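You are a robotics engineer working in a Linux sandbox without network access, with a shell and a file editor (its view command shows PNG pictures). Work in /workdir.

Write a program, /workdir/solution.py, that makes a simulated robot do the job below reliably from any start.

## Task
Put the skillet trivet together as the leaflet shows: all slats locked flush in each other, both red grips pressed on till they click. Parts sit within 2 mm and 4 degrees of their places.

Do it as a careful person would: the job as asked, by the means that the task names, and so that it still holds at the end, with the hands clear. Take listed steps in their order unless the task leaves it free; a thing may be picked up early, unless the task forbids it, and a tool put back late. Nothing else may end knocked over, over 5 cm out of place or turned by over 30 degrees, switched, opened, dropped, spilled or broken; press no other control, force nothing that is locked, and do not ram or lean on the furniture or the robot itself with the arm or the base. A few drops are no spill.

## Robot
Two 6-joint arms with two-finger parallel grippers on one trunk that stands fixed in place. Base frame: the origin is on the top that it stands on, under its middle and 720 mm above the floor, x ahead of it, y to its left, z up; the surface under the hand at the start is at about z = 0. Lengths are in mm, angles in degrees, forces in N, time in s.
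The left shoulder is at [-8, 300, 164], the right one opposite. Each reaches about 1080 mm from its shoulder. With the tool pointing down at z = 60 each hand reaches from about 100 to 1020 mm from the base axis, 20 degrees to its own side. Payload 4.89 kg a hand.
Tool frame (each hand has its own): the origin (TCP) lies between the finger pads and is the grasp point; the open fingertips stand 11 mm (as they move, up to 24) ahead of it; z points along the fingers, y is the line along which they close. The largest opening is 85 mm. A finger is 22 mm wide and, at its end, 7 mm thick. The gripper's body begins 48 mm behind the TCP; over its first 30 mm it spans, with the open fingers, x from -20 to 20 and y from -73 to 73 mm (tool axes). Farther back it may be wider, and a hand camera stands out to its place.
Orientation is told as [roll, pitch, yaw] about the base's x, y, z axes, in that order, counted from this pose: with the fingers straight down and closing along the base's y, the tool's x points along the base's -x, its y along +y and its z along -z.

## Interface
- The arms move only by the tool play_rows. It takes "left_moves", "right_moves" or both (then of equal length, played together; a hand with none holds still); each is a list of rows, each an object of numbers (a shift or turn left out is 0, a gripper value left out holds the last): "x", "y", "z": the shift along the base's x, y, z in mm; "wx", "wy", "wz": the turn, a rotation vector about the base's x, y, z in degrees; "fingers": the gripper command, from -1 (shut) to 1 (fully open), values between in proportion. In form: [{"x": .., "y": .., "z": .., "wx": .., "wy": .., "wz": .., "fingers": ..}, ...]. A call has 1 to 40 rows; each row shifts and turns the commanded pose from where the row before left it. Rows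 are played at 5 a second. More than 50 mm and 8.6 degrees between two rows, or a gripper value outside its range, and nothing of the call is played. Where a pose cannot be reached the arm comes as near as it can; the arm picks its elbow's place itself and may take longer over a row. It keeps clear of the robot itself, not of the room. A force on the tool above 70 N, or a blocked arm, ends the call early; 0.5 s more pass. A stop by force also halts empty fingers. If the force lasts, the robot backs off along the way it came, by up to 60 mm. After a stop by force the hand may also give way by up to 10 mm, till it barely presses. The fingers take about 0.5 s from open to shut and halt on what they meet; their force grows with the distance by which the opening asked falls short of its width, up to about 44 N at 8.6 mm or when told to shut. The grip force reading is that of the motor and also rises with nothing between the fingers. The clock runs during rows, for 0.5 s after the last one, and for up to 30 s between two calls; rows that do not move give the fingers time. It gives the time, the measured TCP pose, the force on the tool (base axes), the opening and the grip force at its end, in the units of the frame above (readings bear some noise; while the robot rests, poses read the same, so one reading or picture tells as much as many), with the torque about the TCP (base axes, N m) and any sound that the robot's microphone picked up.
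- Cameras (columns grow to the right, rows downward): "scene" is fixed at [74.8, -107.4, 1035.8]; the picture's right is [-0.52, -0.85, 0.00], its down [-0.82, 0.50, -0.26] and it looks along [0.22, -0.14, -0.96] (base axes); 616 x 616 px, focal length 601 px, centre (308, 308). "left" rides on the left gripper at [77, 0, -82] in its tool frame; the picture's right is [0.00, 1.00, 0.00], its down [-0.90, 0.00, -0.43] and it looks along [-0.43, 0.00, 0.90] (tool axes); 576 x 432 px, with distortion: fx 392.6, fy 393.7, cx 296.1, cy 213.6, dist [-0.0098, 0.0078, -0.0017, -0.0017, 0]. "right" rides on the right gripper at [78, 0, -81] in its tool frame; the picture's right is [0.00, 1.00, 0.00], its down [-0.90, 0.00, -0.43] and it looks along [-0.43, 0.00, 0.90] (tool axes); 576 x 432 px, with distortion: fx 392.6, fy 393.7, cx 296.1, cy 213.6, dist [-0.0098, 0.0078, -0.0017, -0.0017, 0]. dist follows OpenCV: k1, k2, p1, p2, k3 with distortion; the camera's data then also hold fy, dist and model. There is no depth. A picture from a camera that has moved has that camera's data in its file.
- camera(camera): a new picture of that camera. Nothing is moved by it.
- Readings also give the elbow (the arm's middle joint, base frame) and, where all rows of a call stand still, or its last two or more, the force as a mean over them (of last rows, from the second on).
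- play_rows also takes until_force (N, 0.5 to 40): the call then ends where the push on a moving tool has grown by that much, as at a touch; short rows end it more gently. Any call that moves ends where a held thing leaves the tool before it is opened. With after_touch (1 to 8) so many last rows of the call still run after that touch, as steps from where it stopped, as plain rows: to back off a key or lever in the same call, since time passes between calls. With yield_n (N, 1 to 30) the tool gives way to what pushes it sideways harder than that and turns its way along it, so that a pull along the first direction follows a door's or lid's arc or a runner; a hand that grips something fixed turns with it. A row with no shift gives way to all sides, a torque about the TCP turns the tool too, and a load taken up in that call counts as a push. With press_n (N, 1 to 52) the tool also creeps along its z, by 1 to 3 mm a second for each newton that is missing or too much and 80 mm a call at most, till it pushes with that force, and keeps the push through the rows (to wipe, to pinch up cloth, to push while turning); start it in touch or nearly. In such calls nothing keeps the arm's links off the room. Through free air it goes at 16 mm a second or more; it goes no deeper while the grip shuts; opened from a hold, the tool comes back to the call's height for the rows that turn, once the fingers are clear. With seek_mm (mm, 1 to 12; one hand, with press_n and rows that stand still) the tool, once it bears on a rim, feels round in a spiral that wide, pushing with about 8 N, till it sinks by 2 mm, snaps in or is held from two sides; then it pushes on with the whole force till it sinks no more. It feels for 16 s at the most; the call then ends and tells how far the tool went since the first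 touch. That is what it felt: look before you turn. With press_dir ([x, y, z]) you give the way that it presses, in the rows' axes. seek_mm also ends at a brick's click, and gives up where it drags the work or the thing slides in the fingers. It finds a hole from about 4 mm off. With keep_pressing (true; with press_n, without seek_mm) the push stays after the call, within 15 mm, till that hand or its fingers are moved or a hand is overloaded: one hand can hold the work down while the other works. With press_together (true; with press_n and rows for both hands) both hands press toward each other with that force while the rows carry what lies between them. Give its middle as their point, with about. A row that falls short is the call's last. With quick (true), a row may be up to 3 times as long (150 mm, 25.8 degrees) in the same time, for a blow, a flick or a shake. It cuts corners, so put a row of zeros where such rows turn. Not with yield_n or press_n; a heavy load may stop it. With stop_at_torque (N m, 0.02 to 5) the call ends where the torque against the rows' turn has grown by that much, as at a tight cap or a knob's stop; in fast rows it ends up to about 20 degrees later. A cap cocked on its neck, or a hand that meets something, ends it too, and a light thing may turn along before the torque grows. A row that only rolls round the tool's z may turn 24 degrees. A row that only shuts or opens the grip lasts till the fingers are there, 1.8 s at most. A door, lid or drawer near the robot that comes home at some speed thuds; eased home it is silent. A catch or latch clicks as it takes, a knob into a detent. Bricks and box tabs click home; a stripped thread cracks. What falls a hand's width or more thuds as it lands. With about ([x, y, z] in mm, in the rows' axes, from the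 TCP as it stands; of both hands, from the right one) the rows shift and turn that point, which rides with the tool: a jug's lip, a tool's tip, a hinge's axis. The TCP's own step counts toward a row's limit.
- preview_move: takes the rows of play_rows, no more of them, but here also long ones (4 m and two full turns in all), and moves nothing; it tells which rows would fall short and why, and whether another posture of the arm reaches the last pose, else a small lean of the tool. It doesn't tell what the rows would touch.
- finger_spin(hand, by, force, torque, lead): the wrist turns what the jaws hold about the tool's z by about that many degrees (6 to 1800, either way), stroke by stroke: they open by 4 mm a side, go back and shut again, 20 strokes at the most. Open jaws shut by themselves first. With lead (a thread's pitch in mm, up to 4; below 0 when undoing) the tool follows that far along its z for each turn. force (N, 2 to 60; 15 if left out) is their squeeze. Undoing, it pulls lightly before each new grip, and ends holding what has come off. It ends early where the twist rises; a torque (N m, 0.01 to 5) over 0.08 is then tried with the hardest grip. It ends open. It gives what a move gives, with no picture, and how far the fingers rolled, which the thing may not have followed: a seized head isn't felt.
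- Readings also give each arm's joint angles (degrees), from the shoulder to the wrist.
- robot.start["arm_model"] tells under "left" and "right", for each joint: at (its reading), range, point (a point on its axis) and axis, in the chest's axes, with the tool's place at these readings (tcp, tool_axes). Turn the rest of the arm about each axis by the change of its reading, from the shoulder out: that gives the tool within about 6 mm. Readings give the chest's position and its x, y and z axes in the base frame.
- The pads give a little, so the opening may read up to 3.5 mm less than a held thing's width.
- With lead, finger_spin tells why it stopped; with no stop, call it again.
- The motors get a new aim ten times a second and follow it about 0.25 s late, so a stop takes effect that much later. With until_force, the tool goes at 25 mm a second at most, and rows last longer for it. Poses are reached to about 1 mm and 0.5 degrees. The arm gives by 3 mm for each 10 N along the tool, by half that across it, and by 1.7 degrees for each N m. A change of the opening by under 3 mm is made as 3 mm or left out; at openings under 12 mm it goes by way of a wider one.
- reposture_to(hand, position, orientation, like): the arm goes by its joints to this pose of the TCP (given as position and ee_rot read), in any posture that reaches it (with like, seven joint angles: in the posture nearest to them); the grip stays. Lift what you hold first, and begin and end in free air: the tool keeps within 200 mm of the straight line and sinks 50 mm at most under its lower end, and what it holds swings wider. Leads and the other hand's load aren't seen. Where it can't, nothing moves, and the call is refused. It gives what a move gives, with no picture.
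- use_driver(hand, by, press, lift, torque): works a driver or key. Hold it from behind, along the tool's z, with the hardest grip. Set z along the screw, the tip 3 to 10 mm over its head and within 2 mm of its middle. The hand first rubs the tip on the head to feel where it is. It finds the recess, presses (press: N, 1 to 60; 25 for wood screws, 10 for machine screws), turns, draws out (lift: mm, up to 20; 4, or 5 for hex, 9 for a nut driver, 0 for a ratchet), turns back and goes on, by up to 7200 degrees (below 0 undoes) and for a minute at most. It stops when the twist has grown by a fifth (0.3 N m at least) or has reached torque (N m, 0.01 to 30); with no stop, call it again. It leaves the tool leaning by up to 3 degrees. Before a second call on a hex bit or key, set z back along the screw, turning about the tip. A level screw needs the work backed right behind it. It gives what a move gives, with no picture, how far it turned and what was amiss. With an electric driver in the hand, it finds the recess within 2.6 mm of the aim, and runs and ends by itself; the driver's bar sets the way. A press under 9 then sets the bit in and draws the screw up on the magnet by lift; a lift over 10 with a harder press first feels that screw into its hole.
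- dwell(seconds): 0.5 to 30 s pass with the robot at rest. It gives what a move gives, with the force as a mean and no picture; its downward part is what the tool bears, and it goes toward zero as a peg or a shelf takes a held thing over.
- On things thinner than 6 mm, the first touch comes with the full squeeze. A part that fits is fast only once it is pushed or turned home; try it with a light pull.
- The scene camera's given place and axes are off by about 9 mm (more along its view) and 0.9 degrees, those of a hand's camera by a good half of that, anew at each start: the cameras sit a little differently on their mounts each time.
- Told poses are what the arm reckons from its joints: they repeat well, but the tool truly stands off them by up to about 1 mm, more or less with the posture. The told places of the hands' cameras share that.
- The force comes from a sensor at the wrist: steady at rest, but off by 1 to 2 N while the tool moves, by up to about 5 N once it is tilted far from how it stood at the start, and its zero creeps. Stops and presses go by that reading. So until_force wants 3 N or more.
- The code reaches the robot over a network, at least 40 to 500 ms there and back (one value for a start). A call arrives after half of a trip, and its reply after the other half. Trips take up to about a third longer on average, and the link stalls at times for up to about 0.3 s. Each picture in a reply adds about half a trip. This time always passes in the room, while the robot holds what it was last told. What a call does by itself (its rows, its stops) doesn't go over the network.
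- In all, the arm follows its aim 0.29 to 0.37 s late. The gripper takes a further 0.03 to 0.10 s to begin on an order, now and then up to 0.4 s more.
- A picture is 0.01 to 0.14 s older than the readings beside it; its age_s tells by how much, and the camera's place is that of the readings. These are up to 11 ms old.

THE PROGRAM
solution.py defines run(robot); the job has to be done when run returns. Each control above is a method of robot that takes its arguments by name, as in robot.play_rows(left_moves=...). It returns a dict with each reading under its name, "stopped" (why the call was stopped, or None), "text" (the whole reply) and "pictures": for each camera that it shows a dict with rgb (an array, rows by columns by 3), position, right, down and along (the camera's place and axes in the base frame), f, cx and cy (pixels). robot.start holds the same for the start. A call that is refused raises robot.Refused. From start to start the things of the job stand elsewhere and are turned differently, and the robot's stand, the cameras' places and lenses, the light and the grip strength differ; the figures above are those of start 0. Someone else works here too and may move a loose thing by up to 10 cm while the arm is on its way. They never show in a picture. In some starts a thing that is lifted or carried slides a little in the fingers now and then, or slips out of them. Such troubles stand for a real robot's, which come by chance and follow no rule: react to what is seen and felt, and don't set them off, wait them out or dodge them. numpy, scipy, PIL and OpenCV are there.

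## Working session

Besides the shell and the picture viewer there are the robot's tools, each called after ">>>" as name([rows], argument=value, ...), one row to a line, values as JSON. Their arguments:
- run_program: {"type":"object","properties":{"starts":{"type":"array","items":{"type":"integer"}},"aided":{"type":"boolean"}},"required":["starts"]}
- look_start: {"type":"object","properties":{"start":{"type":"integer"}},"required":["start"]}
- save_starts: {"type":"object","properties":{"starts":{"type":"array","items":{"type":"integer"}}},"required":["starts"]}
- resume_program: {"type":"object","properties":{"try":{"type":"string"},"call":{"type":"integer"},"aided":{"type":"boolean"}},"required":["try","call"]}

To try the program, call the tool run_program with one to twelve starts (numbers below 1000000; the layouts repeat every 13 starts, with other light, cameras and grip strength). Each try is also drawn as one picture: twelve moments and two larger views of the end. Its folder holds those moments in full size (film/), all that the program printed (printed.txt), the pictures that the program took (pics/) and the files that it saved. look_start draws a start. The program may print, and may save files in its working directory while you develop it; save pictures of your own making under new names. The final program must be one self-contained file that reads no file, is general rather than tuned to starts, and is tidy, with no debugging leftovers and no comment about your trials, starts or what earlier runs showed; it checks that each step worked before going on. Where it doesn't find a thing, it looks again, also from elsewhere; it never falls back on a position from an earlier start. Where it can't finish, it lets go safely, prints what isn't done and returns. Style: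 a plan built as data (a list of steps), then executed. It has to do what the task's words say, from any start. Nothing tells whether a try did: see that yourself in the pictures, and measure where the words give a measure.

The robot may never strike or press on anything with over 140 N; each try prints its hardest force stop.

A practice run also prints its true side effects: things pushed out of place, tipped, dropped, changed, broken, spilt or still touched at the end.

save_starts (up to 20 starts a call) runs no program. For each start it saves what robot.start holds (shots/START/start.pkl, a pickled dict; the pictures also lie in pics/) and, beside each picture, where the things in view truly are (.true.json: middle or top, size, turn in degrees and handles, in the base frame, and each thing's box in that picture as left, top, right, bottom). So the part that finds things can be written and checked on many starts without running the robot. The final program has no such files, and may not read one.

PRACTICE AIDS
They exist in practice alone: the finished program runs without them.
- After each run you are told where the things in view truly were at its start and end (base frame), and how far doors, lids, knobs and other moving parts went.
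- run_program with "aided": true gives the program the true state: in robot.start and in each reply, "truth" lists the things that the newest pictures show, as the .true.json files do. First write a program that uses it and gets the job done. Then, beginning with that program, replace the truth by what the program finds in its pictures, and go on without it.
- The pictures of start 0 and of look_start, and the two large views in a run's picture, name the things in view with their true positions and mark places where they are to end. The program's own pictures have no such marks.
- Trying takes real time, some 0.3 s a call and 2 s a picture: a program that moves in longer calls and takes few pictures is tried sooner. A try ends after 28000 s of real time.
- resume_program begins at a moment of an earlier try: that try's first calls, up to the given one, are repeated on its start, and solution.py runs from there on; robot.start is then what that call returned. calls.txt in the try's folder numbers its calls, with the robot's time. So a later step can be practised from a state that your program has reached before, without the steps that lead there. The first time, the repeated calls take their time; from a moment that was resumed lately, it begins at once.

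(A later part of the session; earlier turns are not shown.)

```bash
cd /workdir/dev/src; cat 72_room.py 74_arm.py 76_planner.py
```

```text
# ---------------------------------------------------------------- the free space

CELL = 10.0
ROOM_LOW = np.array([-400.0, -1100.0, 0.0])
ROOM_CELLS = (140, 220, 44)
TALLEST = 270.0         # taken for what may stand where no picture shows the table
CLUTTER = 30.0          # no part is higher, loose or seated
BASE_SWEEP = 300.0      # nothing tall stands this near to an arm's base
MAST = ((np.array([0.0, 0.0, 0.0]), np.array([0.0, 0.0, 40.0]), 62.0),
        (np.array([0.0, 0.0, 60.0]), np.array([-153.0, 0.0, 740.0]), 35.0),
        (np.array([-153.0, 0.0, 740.0]), np.array([-178.0, 0.0, 920.0]), 60.0))
BEHIND_MAST = np.array([[-300.0, -150.0], [-300.0, 150.0]])


class Room:
    """The space that is known to be free: between the walls, and above what stands on the table."""

    def __init__(self, arms):
        self.voxels = ROOM_LOW + CELL * np.moveaxis(np.indices(ROOM_CELLS), 0, -1)
        self.ground = self.voxels[:, :, 0]
        self.height = np.full(ROOM_CELLS[:2], TALLEST)
        self.outline = BEHIND_MAST
        around = np.radians(np.arange(0, 360, 30))
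        for arm in arms:
            self.height[norm(self.ground[..., :2] - arm.shoulder[:2]) < BASE_SWEEP] = CLUTTER
            centres, radii = arm.spheres()
            self.widen(centres[:, None, :2] + (radii[:, None, None] + 12) * np.c_[np.cos(around), np.sin(around)])
        self.measure()

    def widen(self, points):
        """Takes these points to lie within the walls, and with them all that lies between."""
        hull = ConvexHull(np.r_[self.outline, points.reshape(-1, 2)])
        self.outline, self.walls = hull.points[hull.vertices], hull.equations

    def inside(self, points):
        """How far the points lie within the known walls."""
        return -(points[..., :2] @ self.walls[:, :2].T + self.walls[:, 2]).max(-1)

    @staticmethod
    def in_sight(view, mask, points):
        sight = unit(points - view.eye)
        return (sight[..., 2] < -0.6) & (sample(mask, view.project(points)) > 0.99)

    def see_table(self, view):
        table = cv2.erode(view.table, np.ones((21, 21), np.uint8))
        self.widen(self.ground[self.in_sight(view, table, self.ground)][:, :2])

    def carve(self, view, things):
        """Frees the space through which the view shows the table or one of the things."""
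        known = np.zeros_like(view.table)
        for thing in things:
            for body in [place(thing.pose, outline) for outline in plate_outline(10)] if thing.kind == PLATE else [
                    thing.corners(10)]:
                view.paint(known, body, 1)
        free = cv2.morphologyEx(np.maximum(view.table, known), cv2.MORPH_CLOSE, np.ones((5, 5), np.uint8))
        free = cv2.morphologyEx(free * view.clear, cv2.MORPH_OPEN, np.ones((25, 25), np.uint8))
        levels = self.voxels[..., 2]
        doubtful = (levels < self.height[..., None]) & (norm(self.ground - view.eye) < 800)[..., None]
        doubtful[doubtful] = self.in_sight(view, free, self.voxels[doubtful])
        self.height = np.minimum(self.height, np.where(doubtful, levels, TALLEST).min(-1))
        self.distances = None

    def measure(self):
        height = np.where(self.height > CLUTTER, self.height, -1)
        self.distances = CELL * (ndimage.distance_transform_edt(self.voxels[..., 2] > height[..., None]) - 0.5)

    def headroom(self, centres, radii):
        """The least gap between spheres (n, m, 3) and what stands on the table."""
        if self.distances is None:
            self.measure()
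        cells = np.moveaxis((centres - ROOM_LOW) / CELL, -1, 0)
        return (ndimage.map_coordinates(self.distances, cells, order=1, mode="nearest") - radii).min(1)

    def elbow_room(self, centres, radii):
        """The least gap between spheres (n, m, 3) and the walls or the robot's mast."""
        gaps = [segment_distance(centres, start[None], stop[None]) - radius for start, stop, radius in MAST]
        return (np.min(gaps + [self.inside(centres)], axis=0) - radii).min(1)

    def bare(self, points):
        """Whether the table was seen at all of these points."""
        cells = np.rint((points[:, :2] - ROOM_LOW[:2]) / CELL).astype(int)
        return not self.height[tuple(np.clip(cells, 0, np.subtract(ROOM_CELLS[:2], 1)).T)].any()
# ---------------------------------------------------------------- one arm

ROWS_PER_CALL = 40
ROW_TURN = 8.0          # degrees
FAST, CARRYING, SLOW = 45.0, 30.0, 3.0      # mm for each row
FINEST_STEP = np.array([1.1, 1.1, 1.1, 0.5, 0.5, 0.5])
STILL = {"x": 0.0}


class Trouble(Exception):
    """Something went otherwise than planned."""


def step_between(before, after):
    """The shift and the rotation vector, in the base's axes, from one pose to another."""
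    return np.r_[(after - before)[:3, 3], pose_twist(after @ inverse(before))[3:]]


def as_row(step):
    return dict(zip(("x", "y", "z", "wx", "wy", "wz"), map(float, step)))


def solid_spheres(thing):
    """Rows of (x, y, z, radius) that fill a part."""
    along = np.linspace(9 - thing.half[0], thing.half[0] - 9, 2 + int(thing.half[0] / 9))
    return np.c_[place(thing.pose, np.c_[along, 0 * along, 0 * along]), 0 * along + thing.half[1:].max()]


class Arm:
    """One arm with its gripper and camera; readings is shared with the other arm."""

    def __init__(self, robot, hand, readings):
        self.robot, self.hand, self.readings = robot, hand, readings
        self.shoulder = np.add(readings["chest position"], readings["arm_model"][hand]["point"][0])
        self.mount = inverse(self.tool) @ camera_pose(readings["pictures"][hand])
        self.load = None        # the part in the fingers, in the tool frame
        self.trail = deque([self.tool], maxlen=12)

    @property
    def tool(self):
        return tool_poses([self.readings[self.hand + "_position"]], [self.readings[self.hand + "_ee_rot"]])[0]

    @property
    def gap(self):
        return round(float(np.clip(self.readings[self.hand + "_finger_gap"], 0, FULLY_OPEN)))

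    @property
    def dropped(self):
        return self.load is not None and self.gap < 2 * self.load.half[1] - 4

    def links(self, tools):
        return Linkage(self.shoulder, np.reshape(tools, (-1, 4, 4)))

    def spheres(self, tools=None, names=None):
        """Centres and radii that fill the hand and the named links at these tool poses, or as they stand."""
        tools = self.tool[None] if tools is None else tools
        centres, radii = self.links(tools).spheres(names)
        hand = hand_spheres(self.gap) if self.load is None else np.r_[hand_spheres(self.gap), solid_spheres(self.load)]
        centres = np.concatenate([centres, place_each(tools, hand[:, :3])], 1)
        return centres.reshape(-1, 3), np.tile(np.r_[radii, hand[:, 3]], len(tools))

    def blend(self, start, goal, step=FAST):
        """Tool poses from start to goal, swung round the arm's base and turned the way that the wrist can turn."""
        ends = np.array([start, goal])
        offsets = ends[:, :3, 3] - self.shoulder
        first, last = np.c_[np.degrees(np.arctan2(offsets[:, 1], offsets[:, 0])), norm(offsets[:, :2]), offsets[:, 2],
                            tool_angles(ends)]
        swing, *_, spin = -np.sign(self.shoulder[1]) * np.diff(self.links(ends).angles, axis=0)[0]
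        change = last - first
        change[[0, 5]] = (swing, swing - spin) + wrapped(change[[0, 5]] - (swing, swing - spin))
        length = norm(np.array([np.radians(change[0]) * max(first[1], last[1]), change[1], change[2]]))
        count = int(np.ceil(max(length / step, np.abs(change[3:]).sum() / ROW_TURN, 1)))
        stances = np.linspace(first, first + change, count + 1)
        bearing, radius, height = np.radians(stances[:, 0]), stances[:, 1], stances[:, 2]
        return tool_poses(self.shoulder + np.c_[radius * np.cos(bearing), radius * np.sin(bearing), height],
                          stances[:, 3:])

    def rows_to(self, goal, step):
        poses = self.blend(self.tool, goal, step)
        return [as_row(step_between(before, after)) for before, after in zip(poses, poses[1:])]

    def play(self, rows, **options):
        """Plays the rows, to their end or to the touch that was asked for."""
        for first in range(0, len(rows), ROWS_PER_CALL):
            reply = self.robot.play_rows(**{self.hand + "_moves": rows[first:first + ROWS_PER_CALL]}, **options)
            self.readings.update({name: value for name, value in reply.items() if name != "pictures"})
            self.readings["snapped"] |= any(line.startswith("heard") and ("snap" in line or "click" in line)
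                                            for line in reply["text"].splitlines())
            if self.dropped:
                raise Trouble(f"the {self.load.kind.name} slipped out of the {self.hand} hand")
            if reply["stopped"] and "as was asked" not in reply["stopped"]:
                raise Trouble(reply["stopped"])
            if reply["stopped"]:
                break

    def move(self, goal, step=None):
        self.play(self.rows_to(goal, step or (FAST if self.load is None else CARRYING)) + [STILL])

    def reaches(self, goal):
        """Whether the robot itself would go to goal the way that move does."""
        rows = self.rows_to(goal, FAST)[:ROWS_PER_CALL]
        return "fall short" not in self.robot.preview_move(**{self.hand + "_moves": rows})["text"]

    def settle(self, goal):
        """Brings the tool as near to goal as the motors' finest steps allow."""
        for _ in range(4):
            error = step_between(self.tool, goal)
            steps = np.rint(0.9 * error / FINEST_STEP)
            if not steps.any():
                break
            if np.abs(steps).max() > 8:
                self.move(goal, CARRYING)
            else:
                self.play([as_row(steps * FINEST_STEP), STILL])

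    def feel(self, offset, force, step=SLOW):
        """Shifts the tool straight by offset, or till a touch."""
        count = int(np.ceil(max(norm(offset) / step, 1)))
        self.play([as_row(offset / count)] * count, until_force=force)

    def lower(self, height, force, step=SLOW):
        """Goes straight down to that TCP height or till a touch, and tells by how much it fell short."""
        self.feel((height - self.tool[2, 3]) * UP, force, step)
        return self.tool[2, 3] - height

    def rise(self, height):
        """Goes straight up to that TCP height."""
        for _ in range(2):
            if height - self.tool[2, 3] > 2:
                self.move(shift(z=height - self.tool[2, 3]) @ self.tool, CARRYING)

    def grip(self, gap):
        if abs(gap - self.gap) > 1.5:
            self.play([{"fingers": min(2 * gap / FULLY_OPEN - 1, 1.0)}, STILL, STILL])

    def held(self, tool):
        """The part in the fingers, if any, with the tool at that pose."""
        return [] if self.load is None else [self.load.at(tool @ self.load.pose)]

    def picture(self):
        return self.robot.camera(camera=self.hand)["pictures"][self.hand]
# ---------------------------------------------------------------- ways through the free space

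TIPS = 10               # so many of the hand's spheres may dip in between the parts
SAFE_HEIGHT = 340.0     # of the TCP, above all that stands on the table
ARM_MARGIN = 32.0       # between the two arms


def effort(arm, starts, goals):
    """About how many rows it takes from each start to each goal."""
    starts, goals = np.reshape(starts, (-1, 4, 4)), np.reshape(goals, (-1, 4, 4))
    turns = np.abs(arm.links(starts).angles[:, None] - arm.links(goals).angles)[..., [0, 4, 5]].max(-1)
    return np.hypot(norm(starts[:, None, :3, 3] - goals[:, :3, 3]) / FAST, turns / ROW_TURN)


class Planner:
    """Moves either arm clear of the room, of itself and of the other arm."""

    def __init__(self, arms, room):
        self.arms, self.room = arms, room
        self.random = np.random.default_rng(0)

    def other(self, arm):
        return self.arms[1 - self.arms.index(arm)]

    def clearance(self, arm, tools, gap, load=None, dip_under=None):
        """By how many mm each tool pose keeps its margins; the other arm counts with its base alone.

        With dip_under, the fingertips alone may go under that height.
        """
        links = arm.links(tools)
        own = hand_spheres(gap)
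        spheres = own if load is None else np.r_[own, solid_spheres(load)]
        hand, radii = place_each(tools, spheres[:, :3]), spheres[:, 3]
        margins = np.r_[np.full(len(own) - 2, 27), 8, 8, np.full(len(spheres) - len(own), 22)]
        lowest = hand[..., 2] - radii
        wrists, outer = links.spheres(WRIST_LINKS), links.spheres(OUTER_LINKS)
        other = self.other(arm).links(self.other(arm).tool)
        return np.min([
            links.slack,
            lowest.min(1) - CLUTTER - 2 if dip_under is None else lowest[:, TIPS:len(own)].min(1) - dip_under - 2,
            links.clearance(hand, radii + margins, TRUNK_LINKS),
            links.clearance(hand[:, len(own) - 2:], radii[len(own) - 2:], ["forearm"]) - 8,
            links.clearance(hand, radii, ["foot"]) - 12,
            links.clearance(*wrists, TRUNK_LINKS) - 15,
            other.clearance(hand, radii, BASE_LINKS) - 12, other.clearance(*outer, BASE_LINKS) - 35,
            self.room.headroom(hand, radii) - 4, self.room.headroom(*wrists) - 15,
            self.room.elbow_room(hand, radii) - 10, self.room.elbow_room(*outer) - 10], axis=0)

    @staticmethod
    def apart(arm, tools, centres, radii):
        """By how many mm the arm at each tool pose keeps its margin to the given spheres of the other arm."""
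        hand = hand_spheres(arm.gap)[TIPS - 2:]
        hand = hand if arm.load is None else np.r_[hand, solid_spheres(arm.load)]
        gaps = cdist(place_each(tools, hand[:, :3]).reshape(-1, 3), centres) - radii
        gaps = (gaps.min(1).reshape(len(tools), -1) - hand[:, 3]).min(1)
        return np.minimum(gaps, arm.links(tools).clearance(centres[None], radii, MOVING_LINKS)) - ARM_MARGIN

    def stopovers(self, arm, start, goal, count=70):
        """Poses by way of which the arm might get round what lies between start and goal."""
        ends = np.array([start, goal])
        picks = ends[self.random.integers(2, size=count)]
        low = ends[:, 2, 3].min()
        positions = picks[:, :3, 3] + self.random.normal(size=(count, 3)) * self.random.uniform(20, 220, (count, 1))
        positions[:, 2] = self.random.choice([low + 10, low + 10, low + 80, SAFE_HEIGHT], count)
        angles = tool_angles(picks)
        angles[:, 2] += self.random.normal(0, 45, count)
        if arm.load is None:
            angles[:, :2] *= self.random.uniform(size=(count, 1))
        raised = [shift(z=height - end[2, 3]) @ end for end in ends
                  for height in (ends[:, 2, 3].max(), low + 90, SAFE_HEIGHT) if height > end[2, 3]]
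        return np.r_[np.reshape(raised, (-1, 4, 4)), tool_poses(positions, angles), np.array(arm.trail)]

    def route(self, arm, goal, round_other):
        """Stops from where the arm stands to goal with a free way between each two, or None."""
        start, rival = arm.tool, self.other(arm).spheres(names=MOVING_LINKS)

        def margins(tools):
            margin = self.clearance(arm, tools, arm.gap, arm.load)
            return np.minimum(margin, self.apart(arm, tools, *rival)) if round_other else margin

        @lru_cache(None)
        def free(a, b):
            poses = arm.blend(stops[a], stops[b], 25.0)
            near_end = cdist(poses[:, :3, 3], stops[:2, :3, 3]) < 120
            return (margins(poses) > (near_end * shortfall).min(1) - 2).all()

        stops = np.array([start, goal])
        shortfall = np.clip(margins(stops), (-np.inf, -8), 0)
        if free(0, 1):
            return stops
        more = self.stopovers(arm, start, goal)
        stops = np.r_[stops, more[margins(more) > 0]]
        climb = np.maximum(stops[:, 2, 3] - stops[:2, 2, 3].min(), 0) / (30 if arm.load is None else 8)
        cost = effort(arm, stops, stops) + climb + 4
        for _ in range(300):
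            before = dijkstra(cost, indices=0, return_predecessors=True)[1]
            if before[1] < 0:
                break
            path = [1]
            while path[0]:
                path.insert(0, before[path[0]])
            legs = sorted(zip(path, path[1:]), key=min)
            blocked = next((leg for leg in legs if not free(*leg)), None)
            if blocked is None:
                return stops[path]
            cost[blocked] = cost[blocked[::-1]] = np.inf
        return None

    @staticmethod
    def follow(arm, stops):
        """Goes along the stops for as long as the robot agrees, and tells whether it got to the last."""
        for stop in stops[1:]:
            if not arm.reaches(stop):
                return False
            arm.move(stop)
            arm.trail.append(stop)
        return True

    def thread(self, arm, goal):
        """Takes the arm to goal round the other one as that stands, and tells whether it could."""
        stops = self.route(arm, goal, round_other=True)
        return stops is not None and self.follow(arm, stops)

    def park(self, arm, other_tools):
        """Parks the arm high up on its own side, clear of the other arm at these poses; tells whether it could."""
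        bearing, radius, twist, height = np.array(list(product(
            range(-130, 131, 10), range(300, 701, 80), (-60, 0, 60), SAFE_HEIGHT + np.array([40, 160, 280])))).T
        offset = arm.tool[:2, 3] - arm.shoulder[:2]
        yaw = tool_angles(arm.tool)[2] + bearing - np.degrees(np.arctan2(offset[1], offset[0])) + twist
        rests = tool_poses(np.c_[arm.shoulder[0] + radius * np.cos(np.radians(bearing)),
                                 arm.shoulder[1] + radius * np.sin(np.radians(bearing)), height],
                           np.c_[0 * yaw, 0 * yaw, yaw])
        free = self.clearance(arm, rests, arm.gap, arm.load) > 0
        rests, sectors = rests[free], bearing[free] // 35
        gaps = self.apart(arm, rests, *self.other(arm).spheres(other_tools, MOVING_LINKS))
        crossing = np.maximum(100 - np.sign(arm.shoulder[1]) * rests[:, 1, 3], 0)
        cost = effort(arm, arm.tool, rests)[0] - np.minimum(gaps, 150) / 15 + rests[:, 2, 3] / 40 + crossing / 12
        order = [k for k in cost.argsort() if gaps[k] > 0]
        best_of_each = sorted(np.unique(sectors[order], return_index=True)[1])
        return any(self.thread(arm, rests[order[k]]) for k in best_of_each[:5])

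    def part_arms(self):
        """Parks both arms clear of each other."""
        waiting = [arm for arm in self.arms if not self.park(arm, self.other(arm).tool[None])]
        for arm in waiting:
            self.park(arm, self.other(arm).tool[None])

    def make_room(self, arm, tools):
        """Has the other arm keep clear of this one at these poses, and tells whether it does."""
        other = self.other(arm)
        return self.apart(arm, tools, *other.spheres(names=MOVING_LINKS)).min() >= 0 or self.park(other, tools)

    def travel(self, arm, goal, then=()):
        """Takes the arm to goal if there is a way, with room for the poses that come then."""
        stops = self.route(arm, goal, round_other=False)
        if stops is None:
            return False
        target = np.array([goal, *then])
        if self.make_room(arm, np.concatenate([arm.blend(a, b)[1:] for a, b in zip(stops, stops[1:])] + [target])):
            return self.follow(arm, stops)
        return self.make_room(arm, target) and self.thread(arm, goal)
```

```bash
cd /workdir/dev/src; cat 80_scene.py 82_survey.py 84_strays.py
```

```text
# ---------------------------------------------------------------- what the pictures have shown

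RESTING = (0.6, 0.5, 0.3)       # spread of z, roll and pitch of a thing that lies flat, seen by a known camera


def levelled(thing):
    """The thing's pose as it lies flat on the table."""
    return level_pose(*thing.middle[:2], thing.half[2], heading(thing.pose))


@dataclass
class Hint:
    """What may be a part, and is worth a better look."""
    seen: np.ndarray
    guessed: np.ndarray
    weight: float = 1.0


class Scene:
    """The plate and the loose parts, kept up to date picture by picture."""

    def __init__(self, arms, room):
        self.arms, self.room = arms, room
        self.tracker = Tracker()
        self.plate = Thing(PLATE, shift(z=PLATE_TOP / 2))
        self.parts = []
        self.lost = []              # parts that have gone astray, where they were last
        self.tints = dict.fromkeys(HANDS)
        self.hints = []             # of the newest picture

    @property
    def plate_known(self):
        return self.plate in self.tracker.cells

    @property
    def things(self):
        return [self.plate] * self.plate_known + self.parts

    def loose(self, kind):
        return [part for part in self.parts if part.kind == kind]

    def missing(self, kind):
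        """How many parts of the kind aren't accounted for."""
        known = self.parts + self.plate.filled + [arm.load for arm in self.arms if arm.load is not None]
        return sum(slot.kind == kind for slot in SLOTS) - sum(part.kind == kind for part in known)

    def lose(self, thing):
        """Takes the thing off the map."""
        self.tracker.drop(thing)
        self.parts = [part for part in self.parts if part is not thing]
        if sum(part.kind == thing.kind for part in self.lost) < self.missing(thing.kind):
            self.lost.append(thing)

    def regain(self, part):
        """Strikes off the lost part that this one may be."""
        alike = sorted((other for other in self.lost if other.kind == part.kind),
                       key=lambda other: norm(other.middle - part.middle))
        if alike and (len(alike) > self.missing(part.kind) or norm(alike[0].middle - part.middle) < 160):
            self.lost.remove(alike[0])

    def add(self, part, spread=ANYWHERE):
        self.parts.append(part)
        self.tracker.put(part, spread)
        self.regain(part)

    def fill(self, slot):
        self.plate.filled.append(slot)
        self.regain(self.plate.seated(slot))

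    def shoot(self, arm, tool=None):
        """Takes a picture; given a tool pose, only imagines one from there."""
        other = self.arms[1 - self.arms.index(arm)]
        return Shot(arm, other, arm.picture() if tool is None else arm.readings["pictures"][arm.hand], tool)

    def view(self, shot):
        margin = 4 + int(4 * self.tracker.mount_spread(shot.hand)[:2].max())
        return View(shot, self.tracker.correction(shot.hand), margin)

    def develop(self, shot):
        view = self.view(shot)
        view.develop(self.tints[shot.hand])
        self.tints[shot.hand] = view.table_tint
        self.tracker.new_view()
        return view

    def seen(self, view, thing):
        """The thing's pose as this view has it."""
        return self.tracker.predict(view, thing)[0].pose

    def follow(self, view, thing, extra=()):
        """Looks for the thing where it should be, and forgets it if the table shows there instead."""
        expected, spread = self.tracker.predict(view, thing)
        others = [other for other in [*self.things, *extra] if other is not thing]
        result = fit(view, expected, spread + (0.5, 0.5, 0.2, 0.1, 0.1, 0.3), others,
                     reach=np.minimum(2.5 * spread[[0, 1, 2, 5]] + (3, 3, 0.5, 1.5), (30, 30, 20, 12)))
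        if result.good and (thing.kind == PLATE or colour_of(view, result.thing) == thing.kind.colour):
            self.tracker.update(view, thing, result)
            return result
        top = expected.top()
        top = top[view.shows(top)]
        if len(top) > 4 and sample(view.table, view.project(top)).mean() > (0.1 if thing.kind == PLATE else 0.3):
            self.lose(thing)
        return None

    def watch_plate(self, view, extra=()):
        """Measures the plate, wherever in the view it lies."""
        result = self.follow(view, self.plate, extra) if self.plate_known else None
        if result is None and (not self.plate_known or view.shows(self.plate.top()).mean() > 0.3):
            doubt = self.tracker.mount_spread(view.hand)
            spread = np.add(RESTING, (doubt[:3].max(), doubt[3:].max(), doubt[3:].max()))
            result = find_plate(view, self.plate, [*self.parts, *extra], spread)
            if result is not None:
                self.plate.pose = levelled(result.thing)
                self.tracker.put(self.plate)
                self.tracker.update(view, self.plate, result)
        return result

    def watch_parts(self, view, extra=()):
        """Measures the known parts and takes new ones in; returns the fits of those that the view shows."""
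        fits = {part: self.follow(view, part, extra) for part in list(self.parts) if view.shows(part.top()).any()}
        fits = {part: result for part, result in fits.items() if result is not None}
        self.hints = []
        for streak in find_streaks(view, 16.0, [self.plate] * self.plate_known + [*fits, *extra]):
            if not on_table(view, streak):
                continue
            squarely = (unit(view.eye - streak.points())[:, 2].min() > 0.76
                        and not (self.lost and abs(sideways(view, streak.points())) >= OVERHEAD))
            result = identify(view, streak, [*fits, *extra], RESTING) if squarely else None
            if result is None:
                self.hints.append(Hint(streak.points(), streak.guessed_whole(view)))
            elif self.plate_known and self.plate.distance(result.thing.top() * (1, 1, 0)).min() < 1:
                continue
            elif not any(part.overlaps(result.thing) for part in fits):
                part = result.thing.at(levelled(result.thing))
                for stale in [other for other in self.parts if other.overlaps(part)]:
                    self.lose(stale)
                self.add(part)
                self.tracker.update(view, part, result)
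                fits[part] = result
        return fits

    def watch(self, view, extra=()):
        """The fits of all things that the view shows."""
        result = self.watch_plate(view, extra)
        return {**({self.plate: result} if result else {}), **self.watch_parts(view, extra)}

    def shows_seated(self, view, slot):
        """Whether the view shows the slot's part in its place."""
        part = Thing(slot.kind, self.seen(view, self.plate) @ slot_pose(slot))
        result = fit(view, part, (1.5, 1.0, 0.4, 0.3, 0.3, 0.7))
        off = pose_twist(inverse(part.pose) @ result.thing.pose)
        ends_there = result.ends_found > 0 and not result.ends_missing
        return result.good and ends_there and norm(off[:2]) < 2 and abs(off[5]) < 2
# ---------------------------------------------------------------- looking round

WORK_RADIUS = 470.0     # the kit is laid out within this of its plate


class Survey:
    """Chooses where to look from, and looks."""

    def __init__(self, arms, planner, scene):
        self.arms, self.planner, self.scene, self.room = arms, planner, scene, scene.room
        self.random = np.random.default_rng(1)
        self.shots = []

    def viewpoints(self, arm, aims, heights):
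        """Free tool poses whose camera points at the aims, each at some turn, lean and height."""
        count = len(aims)
        angles = np.c_[np.zeros(count), self.random.choice([0, 0, 12, 24], count), self.random.uniform(-180, 180, count)]
        tools = tool_poses(np.c_[np.zeros((count, 2)), self.random.choice(heights, count)], angles)
        cameras = tools @ arm.mount
        sight = cameras[:, :3, 2] + 0.15 * cameras[:, :3, 1]
        hits = cameras[:, :3, 3] - sight * (cameras[:, 2, 3] / sight[:, 2])[:, None]
        tools[:, :2, 3] = aims[:, :2] - hits[:, :2]
        return tools[self.planner.clearance(arm, tools, arm.gap, arm.load) > 0]

    @staticmethod
    def quality(view, points):
        """How well a view shows each of the points, from 0 to 1."""
        return view.shows(points) * np.clip((unit(view.eye - points)[:, 2] - 0.72) / 0.12, 0, 1)

    def hint_quality(self, view, hint):
        overhead = np.clip((OVERHEAD - abs(sideways(view, hint.guessed))) / 0.1, 0, 1) if self.scene.lost else 1
        return self.quality(view, hint.guessed).mean() * overhead

    def go_and_shoot(self, arms, aims, heights, worth):
        """Takes a picture from the viewpoint whose view has the most worth for the effort, if any is in reach."""
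        choices = []
        for arm in arms:
            tools = self.viewpoints(arm, aims, heights)[:120]
            for tool, rows in zip(tools, effort(arm, arm.tool, tools)[0] if len(tools) else []):
                choices.append((worth(self.scene.view(self.scene.shoot(arm, tool))) / (1 + rows / 70), arm, tool))
        for _, arm, tool in sorted(choices, key=lambda choice: -choice[0])[:40:2]:
            if self.planner.travel(arm, tool):
                self.shots.append(self.scene.shoot(arm))
                return self.shots[-1]
        return None

    def scatter(self, points, spread, weights=None, count=400):
        picks = self.random.choice(len(points), count, p=None if weights is None else weights / weights.sum())
        return points[picks] + self.random.normal(0, spread, (count, 3)) * (1, 1, 0)

    def open_hints(self, hints):
        """The earlier hints and the newest picture's, each once, without those that a known part explains."""
        hints = list(hints)
        for hint in self.scene.hints:
            same = next((k for k, old in enumerate(hints) if np.median(cdist(hint.seen, old.guessed).min(1)) < 16), None)
            if same is None:
                hints.append(hint)
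            elif np.ptp(hint.seen, axis=0).sum() > np.ptp(hints[same].seen, axis=0).sum():
                hints[same] = replace(hint, weight=hints[same].weight)
        return [hint for hint in hints if all(np.median(part.distance(hint.seen)) > 10 for part in self.scene.parts)]

    def explore(self, centre, reach, take, done, looks):
        """Goes through the kept shots, then looks where hints lie or nothing was seen yet round centre, till done."""
        points = self.room.ground[::3, ::3].reshape(-1, 3)
        points = points[(norm(points - centre * (1, 1, 0)) < 1.5 * reach) & (points[:, 0] > -80)]
        wanted = np.exp(-(norm(points - centre * (1, 1, 0)) / reach) ** 4)
        hints = []

        def worth(view):
            return wanted @ self.quality(view, points) + sum(
                100 * hint.weight * self.hint_quality(view, hint) ** 4 for hint in hints)

        def note(view, fading):
            wanted[:] *= 1 - 0.9 * self.quality(view, points)
            hints[:] = [hint for hint in self.open_hints(hints) if norm(hint.guessed - centre).min() < 1.4 * reach]
            for hint in hints:
                hint.weight *= 1 - 0.8 * self.hint_quality(view, hint) ** fading

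        for shot in list(self.shots):
            note(take(shot), 8)
        for _ in range(looks):
            if done():
                break
            aims = [self.scatter(points, 50, wanted + 1e-3, 250)]
            aims += [self.scatter(hint.guessed[5:7], 70, count=int(60 * hint.weight) + 1) for hint in hints]
            aims = self.random.permutation(np.concatenate(aims))
            shot = self.go_and_shoot(self.arms, aims, (SAFE_HEIGHT, SAFE_HEIGHT, 260), worth)
            if shot is not None:
                note(take(shot), 1)
        return done()

    def take_plate(self, shot):
        view = self.scene.develop(shot)
        self.room.see_table(view)
        self.scene.hints = []
        self.scene.watch_plate(view)
        return view

    def take_all(self, shot):
        view = self.scene.develop(shot)
        self.room.see_table(view)
        self.room.carve(view, [thing for thing, result in self.scene.watch(view).items() if result.support > 0.85])
        return view

    def find_plate(self):
        """Lifts both hands over all that stands on the table, and looks for the plate."""
        for arm in self.arms:
            arm.rise(SAFE_HEIGHT)
        self.shots = [self.scene.shoot(arm) for arm in self.arms]
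        between = np.mean([arm.tool[:3, 3] for arm in self.arms], axis=0) * (0.65, 1, 0)
        if not self.explore(between, 330, self.take_plate, lambda: self.scene.plate_known, 14):
            raise Trouble("the plate is nowhere to be seen")

    def calibrate(self, arm):
        """Looks at the plate from all round, till it is known how the camera sits on the hand."""
        headings = []

        def worth(view):
            rim = self.scene.plate.edges(view.eye).points
            novelty = min([abs(wrapped(heading(view.tool) - earlier)) for earlier in headings] + [120])
            return (view.shows(rim).mean() + self.quality(view, rim).mean()) ** 2 * (15 + novelty)

        for _ in range(7):
            aims = self.scatter(self.scene.plate.middle[None], 45)
            shot = self.go_and_shoot([arm], aims, (SAFE_HEIGHT, 250, 190), worth)
            if shot is None:
                continue
            view = self.scene.develop(shot)
            self.room.see_table(view)
            if self.scene.watch_plate(view):
                headings.append(heading(view.tool))
            if len(headings) >= 3 and self.scene.tracker.mount_spread(arm.hand)[:3].max() < 1.5:
                return
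        raise Trouble(f"the {arm.hand} camera doesn't show the plate well enough")

    def look_aside(self, arm):
        """Looks at the table on the arm's own side, to learn how much room the walls leave it."""
        points = self.room.ground[::3, ::3].reshape(-1, 3)
        points = points[(norm(points - arm.shoulder) < 620) & (points[:, 0] > -60)]
        for _ in range(2):
            points = points[self.room.inside(points) < -20]
            shot = len(points) > 30 and self.go_and_shoot(
                [arm], self.scatter(points, 250, count=1500), (SAFE_HEIGHT,),
                lambda view: self.room.in_sight(view, view.clear, points).sum())
            if not shot:
                break
            view = self.scene.develop(shot)
            self.room.see_table(view)
            points = points[~self.room.in_sight(view, view.clear, points)]

    def look_past_plate(self):
        """Looks back at the plate from far beyond it, to learn how much room the things behind it leave."""
        target = self.scene.plate.middle + (330, 0, 0)
        behind = target + np.array([(x, y, 0) for x in (-190, -150) for y in range(-200, 201, 50)])
        self.go_and_shoot(self.arms, self.scatter(behind.mean(0)[None], 50), (SAFE_HEIGHT,),
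                          lambda view: view.shows(behind).mean() * np.exp(-(norm((view.eye - target)[:2]) / 130) ** 2))

    def search_all(self, found):
        """Looks all round the plate, and tells whether that brought what was sought."""
        return self.explore(self.scene.plate.middle, WORK_RADIUS, self.take_all, found, 16)

    def find_parts(self):
        self.search_all(lambda: all(self.scene.missing(kind) <= 0 for kind in PART_KINDS))

    def search_near(self, last_place, found):
        """Looks afresh round a lost thing's last place, and tells whether that brought it."""
        self.shots = []
        return self.explore(last_place, 170, self.take_all, found, 4)

    def look_round(self, centre):
        """Looks through the space round centre that isn't yet known to be free."""
        for _ in range(2):
            near = norm(self.room.ground - centre * (1, 1, 0)) < 230
            columns = self.room.voxels[near][::3, 4::4]
            unknown = columns[columns[..., 2] < self.room.height[near][::3, None]]
            shot = len(unknown) and self.go_and_shoot(
                self.arms, self.scatter(centre[None], 130), (SAFE_HEIGHT,), lambda view: self.would_free(view, unknown))
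            if shot:
                self.take_all(shot)

    def would_free(self, view, points):
        """How many of the points the view would show before what may be the table."""
        behind = view.eye + (points - view.eye) * (view.eye[2] / (view.eye[2] - points[:, 2:]))
        return (self.room.in_sight(view, view.clear, points) & (self.room.inside(behind) > 0)).sum()

    def inspect(self, arms, points, heights):
        """A view that shows the points well."""
        shot = self.go_and_shoot(arms, self.scatter(points.mean(0)[None], 35, count=200), heights,
                                 lambda view: (view.shows(points).mean() + self.quality(view, points).mean()) ** 3)
        if shot is None:
            raise Trouble("no viewpoint can be reached")
        return self.scene.develop(shot)
# ---------------------------------------------------------------- finding a part that doesn't lie flat on the table

VOXEL = 4.0


def colour_votes(view, colour, scene):
    """1 where a pixel has that colour, -1 where not, and 0 where the robot or a known part of that colour shows."""
    plate = np.zeros_like(view.clear)
    view.paint(plate, place(scene.plate.pose, plate_outline(-8)[0]), 1)
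    bare = view.warmth[plate * view.clear > 0]
    warm = view.warmth > (np.percentile(bare, 15) + 0.2 if len(bare) > 2000 else 0.6)
    hue = {"red": view.yellow < -0.13, "dark": np.abs(view.yellow + 0.03) < 0.1, "pale": view.yellow > 0.068}[colour]
    votes = np.where(ndimage.binary_opening(warm & hue, np.ones((4, 4))), 1, -1).astype(np.float32)
    for block in (block for thing in scene.things for block in thing.blocks() if block.kind.colour == colour):
        view.paint(votes, block.corners(2.0), 0)
    return votes * view.clear


def rested(stray, scene):
    """The stray, raised and tilted as little as keeps it out of the table and of the known things."""
    lifts, tilts = np.array(list(product(range(17), range(-8, 9)))).T
    poses = np.array([shift(z=lift) @ stray.pose @ turn("y", tilt * 60 / stray.half[0])
                      for lift, tilt in zip(lifts, tilts)])
    underside = place_each(poses, np.linspace(2 - stray.half[0], stray.half[0] - 2, 50)[:, None] * (1, 0, 0)
                           - stray.half[2] * UP)
    gaps = np.min([underside[..., 2]] + [solid.distance(underside) for thing in scene.things
                                         for solid in thing.solids()], axis=(0, 2))
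    return stray.at(poses[np.argmin(lifts ** 2 + 0.4 * tilts ** 2 + 300 * np.minimum(gaps + 0.5, 0) ** 2)])


def locate(views, lost, reach, scene):
    """The lost part where the views together show its colour, at any height and slant, or None."""
    low = np.r_[lost.middle[:2] - reach, -12]
    voxels = low + VOXEL * np.moveaxis(np.indices((int(2 * reach / VOXEL),) * 2 + (22,)), 0, -1)
    votes = np.array([sample(colour_votes(view, lost.kind.colour, scene), view.project(voxels)) for view in views])
    evidence = (votes + np.minimum(votes, 0)).sum(0) / np.maximum(np.abs(votes).sum(0), 0.6 * len(views))
    points = voxels[(evidence > 0.4) & ((votes > 0.5).sum(0) > 1)]
    if len(points) < 10:
        return None
    length = lost.kind.size[0] - 8

    def bears_out(middles, ways):
        line = middles[:, None] + ways[:, None] * np.linspace(-length / 2, length / 2, 40)[:, None]
        return ndimage.map_coordinates(evidence, np.moveaxis((line - low) / VOXEL, -1, 0), order=1, cval=-1).mean(1)

    random = np.random.default_rng(3)
    first = points[random.integers(len(points), size=40000)]
    chords = points[random.integers(len(points), size=40000)] - first
    usable = (np.abs(norm(chords) - 0.65 * length) < 0.35 * length) & (np.abs(chords[:, 2]) < 0.45 * norm(chords))
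    first, chords = first[usable][:6000], chords[usable][:6000]
    if not len(first):
        return None
    middles = first + chords / 2 + unit(chords) * random.uniform(-0.5, 0.5, (len(first), 1)) * (length - norm(chords))[:, None]
    best = bears_out(middles, unit(chords)).argmax()
    middle, way = middles[best], unit(chords[best])
    for _ in range(3):
        body = points[segment_distance(points[None], *(middle + [[-0.5], [0.5]] * way * length)[:, None])[0] < 17]
        if len(body) < 10:
            return None
        way = np.linalg.svd(body - body.mean(0), full_matrices=False)[2][0]
        middles = body.mean(0) + np.outer(np.arange(-40, 41), way)
        middle = middles[ndimage.gaussian_filter1d(bears_out(middles, way[None]), 3).argmax()]
    if bears_out(middle[None], way[None])[0] < 0.3:
        return None
    slope = np.arcsin(way[2]) * (0.3 if lost.kind == GRIP else 1.0)
    pose = shift(*middle) @ turn("ZY", np.degrees([np.arctan2(way[1], way[0]), -slope]))
    return rested(Thing(lost.kind, pose, UPRIGHT if lost.kind == GRIP else ON_SIDE), scene)


def find_stray(survey, lost):
    """Finds the lost part from the survey's last shots and from more that show it from its sides."""
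    scene = survey.scene
    views = [scene.develop(shot) for shot in survey.shots]
    stray = views and locate(views, lost, 280, scene)
    for side in (-1, 1) if stray else ():
        def worth(view):
            aside = side * sideways(view, stray.top())
            return view.shows(stray.top()).mean() ** 2 * np.exp(-((aside - 0.55) / 0.25) ** 2)

        shot = survey.go_and_shoot(survey.arms, survey.scatter(stray.middle[None], 70), (180, 230), worth)
        views += [scene.develop(shot)] if shot else []
    return locate(views, stray, 150, scene) if stray else None
```

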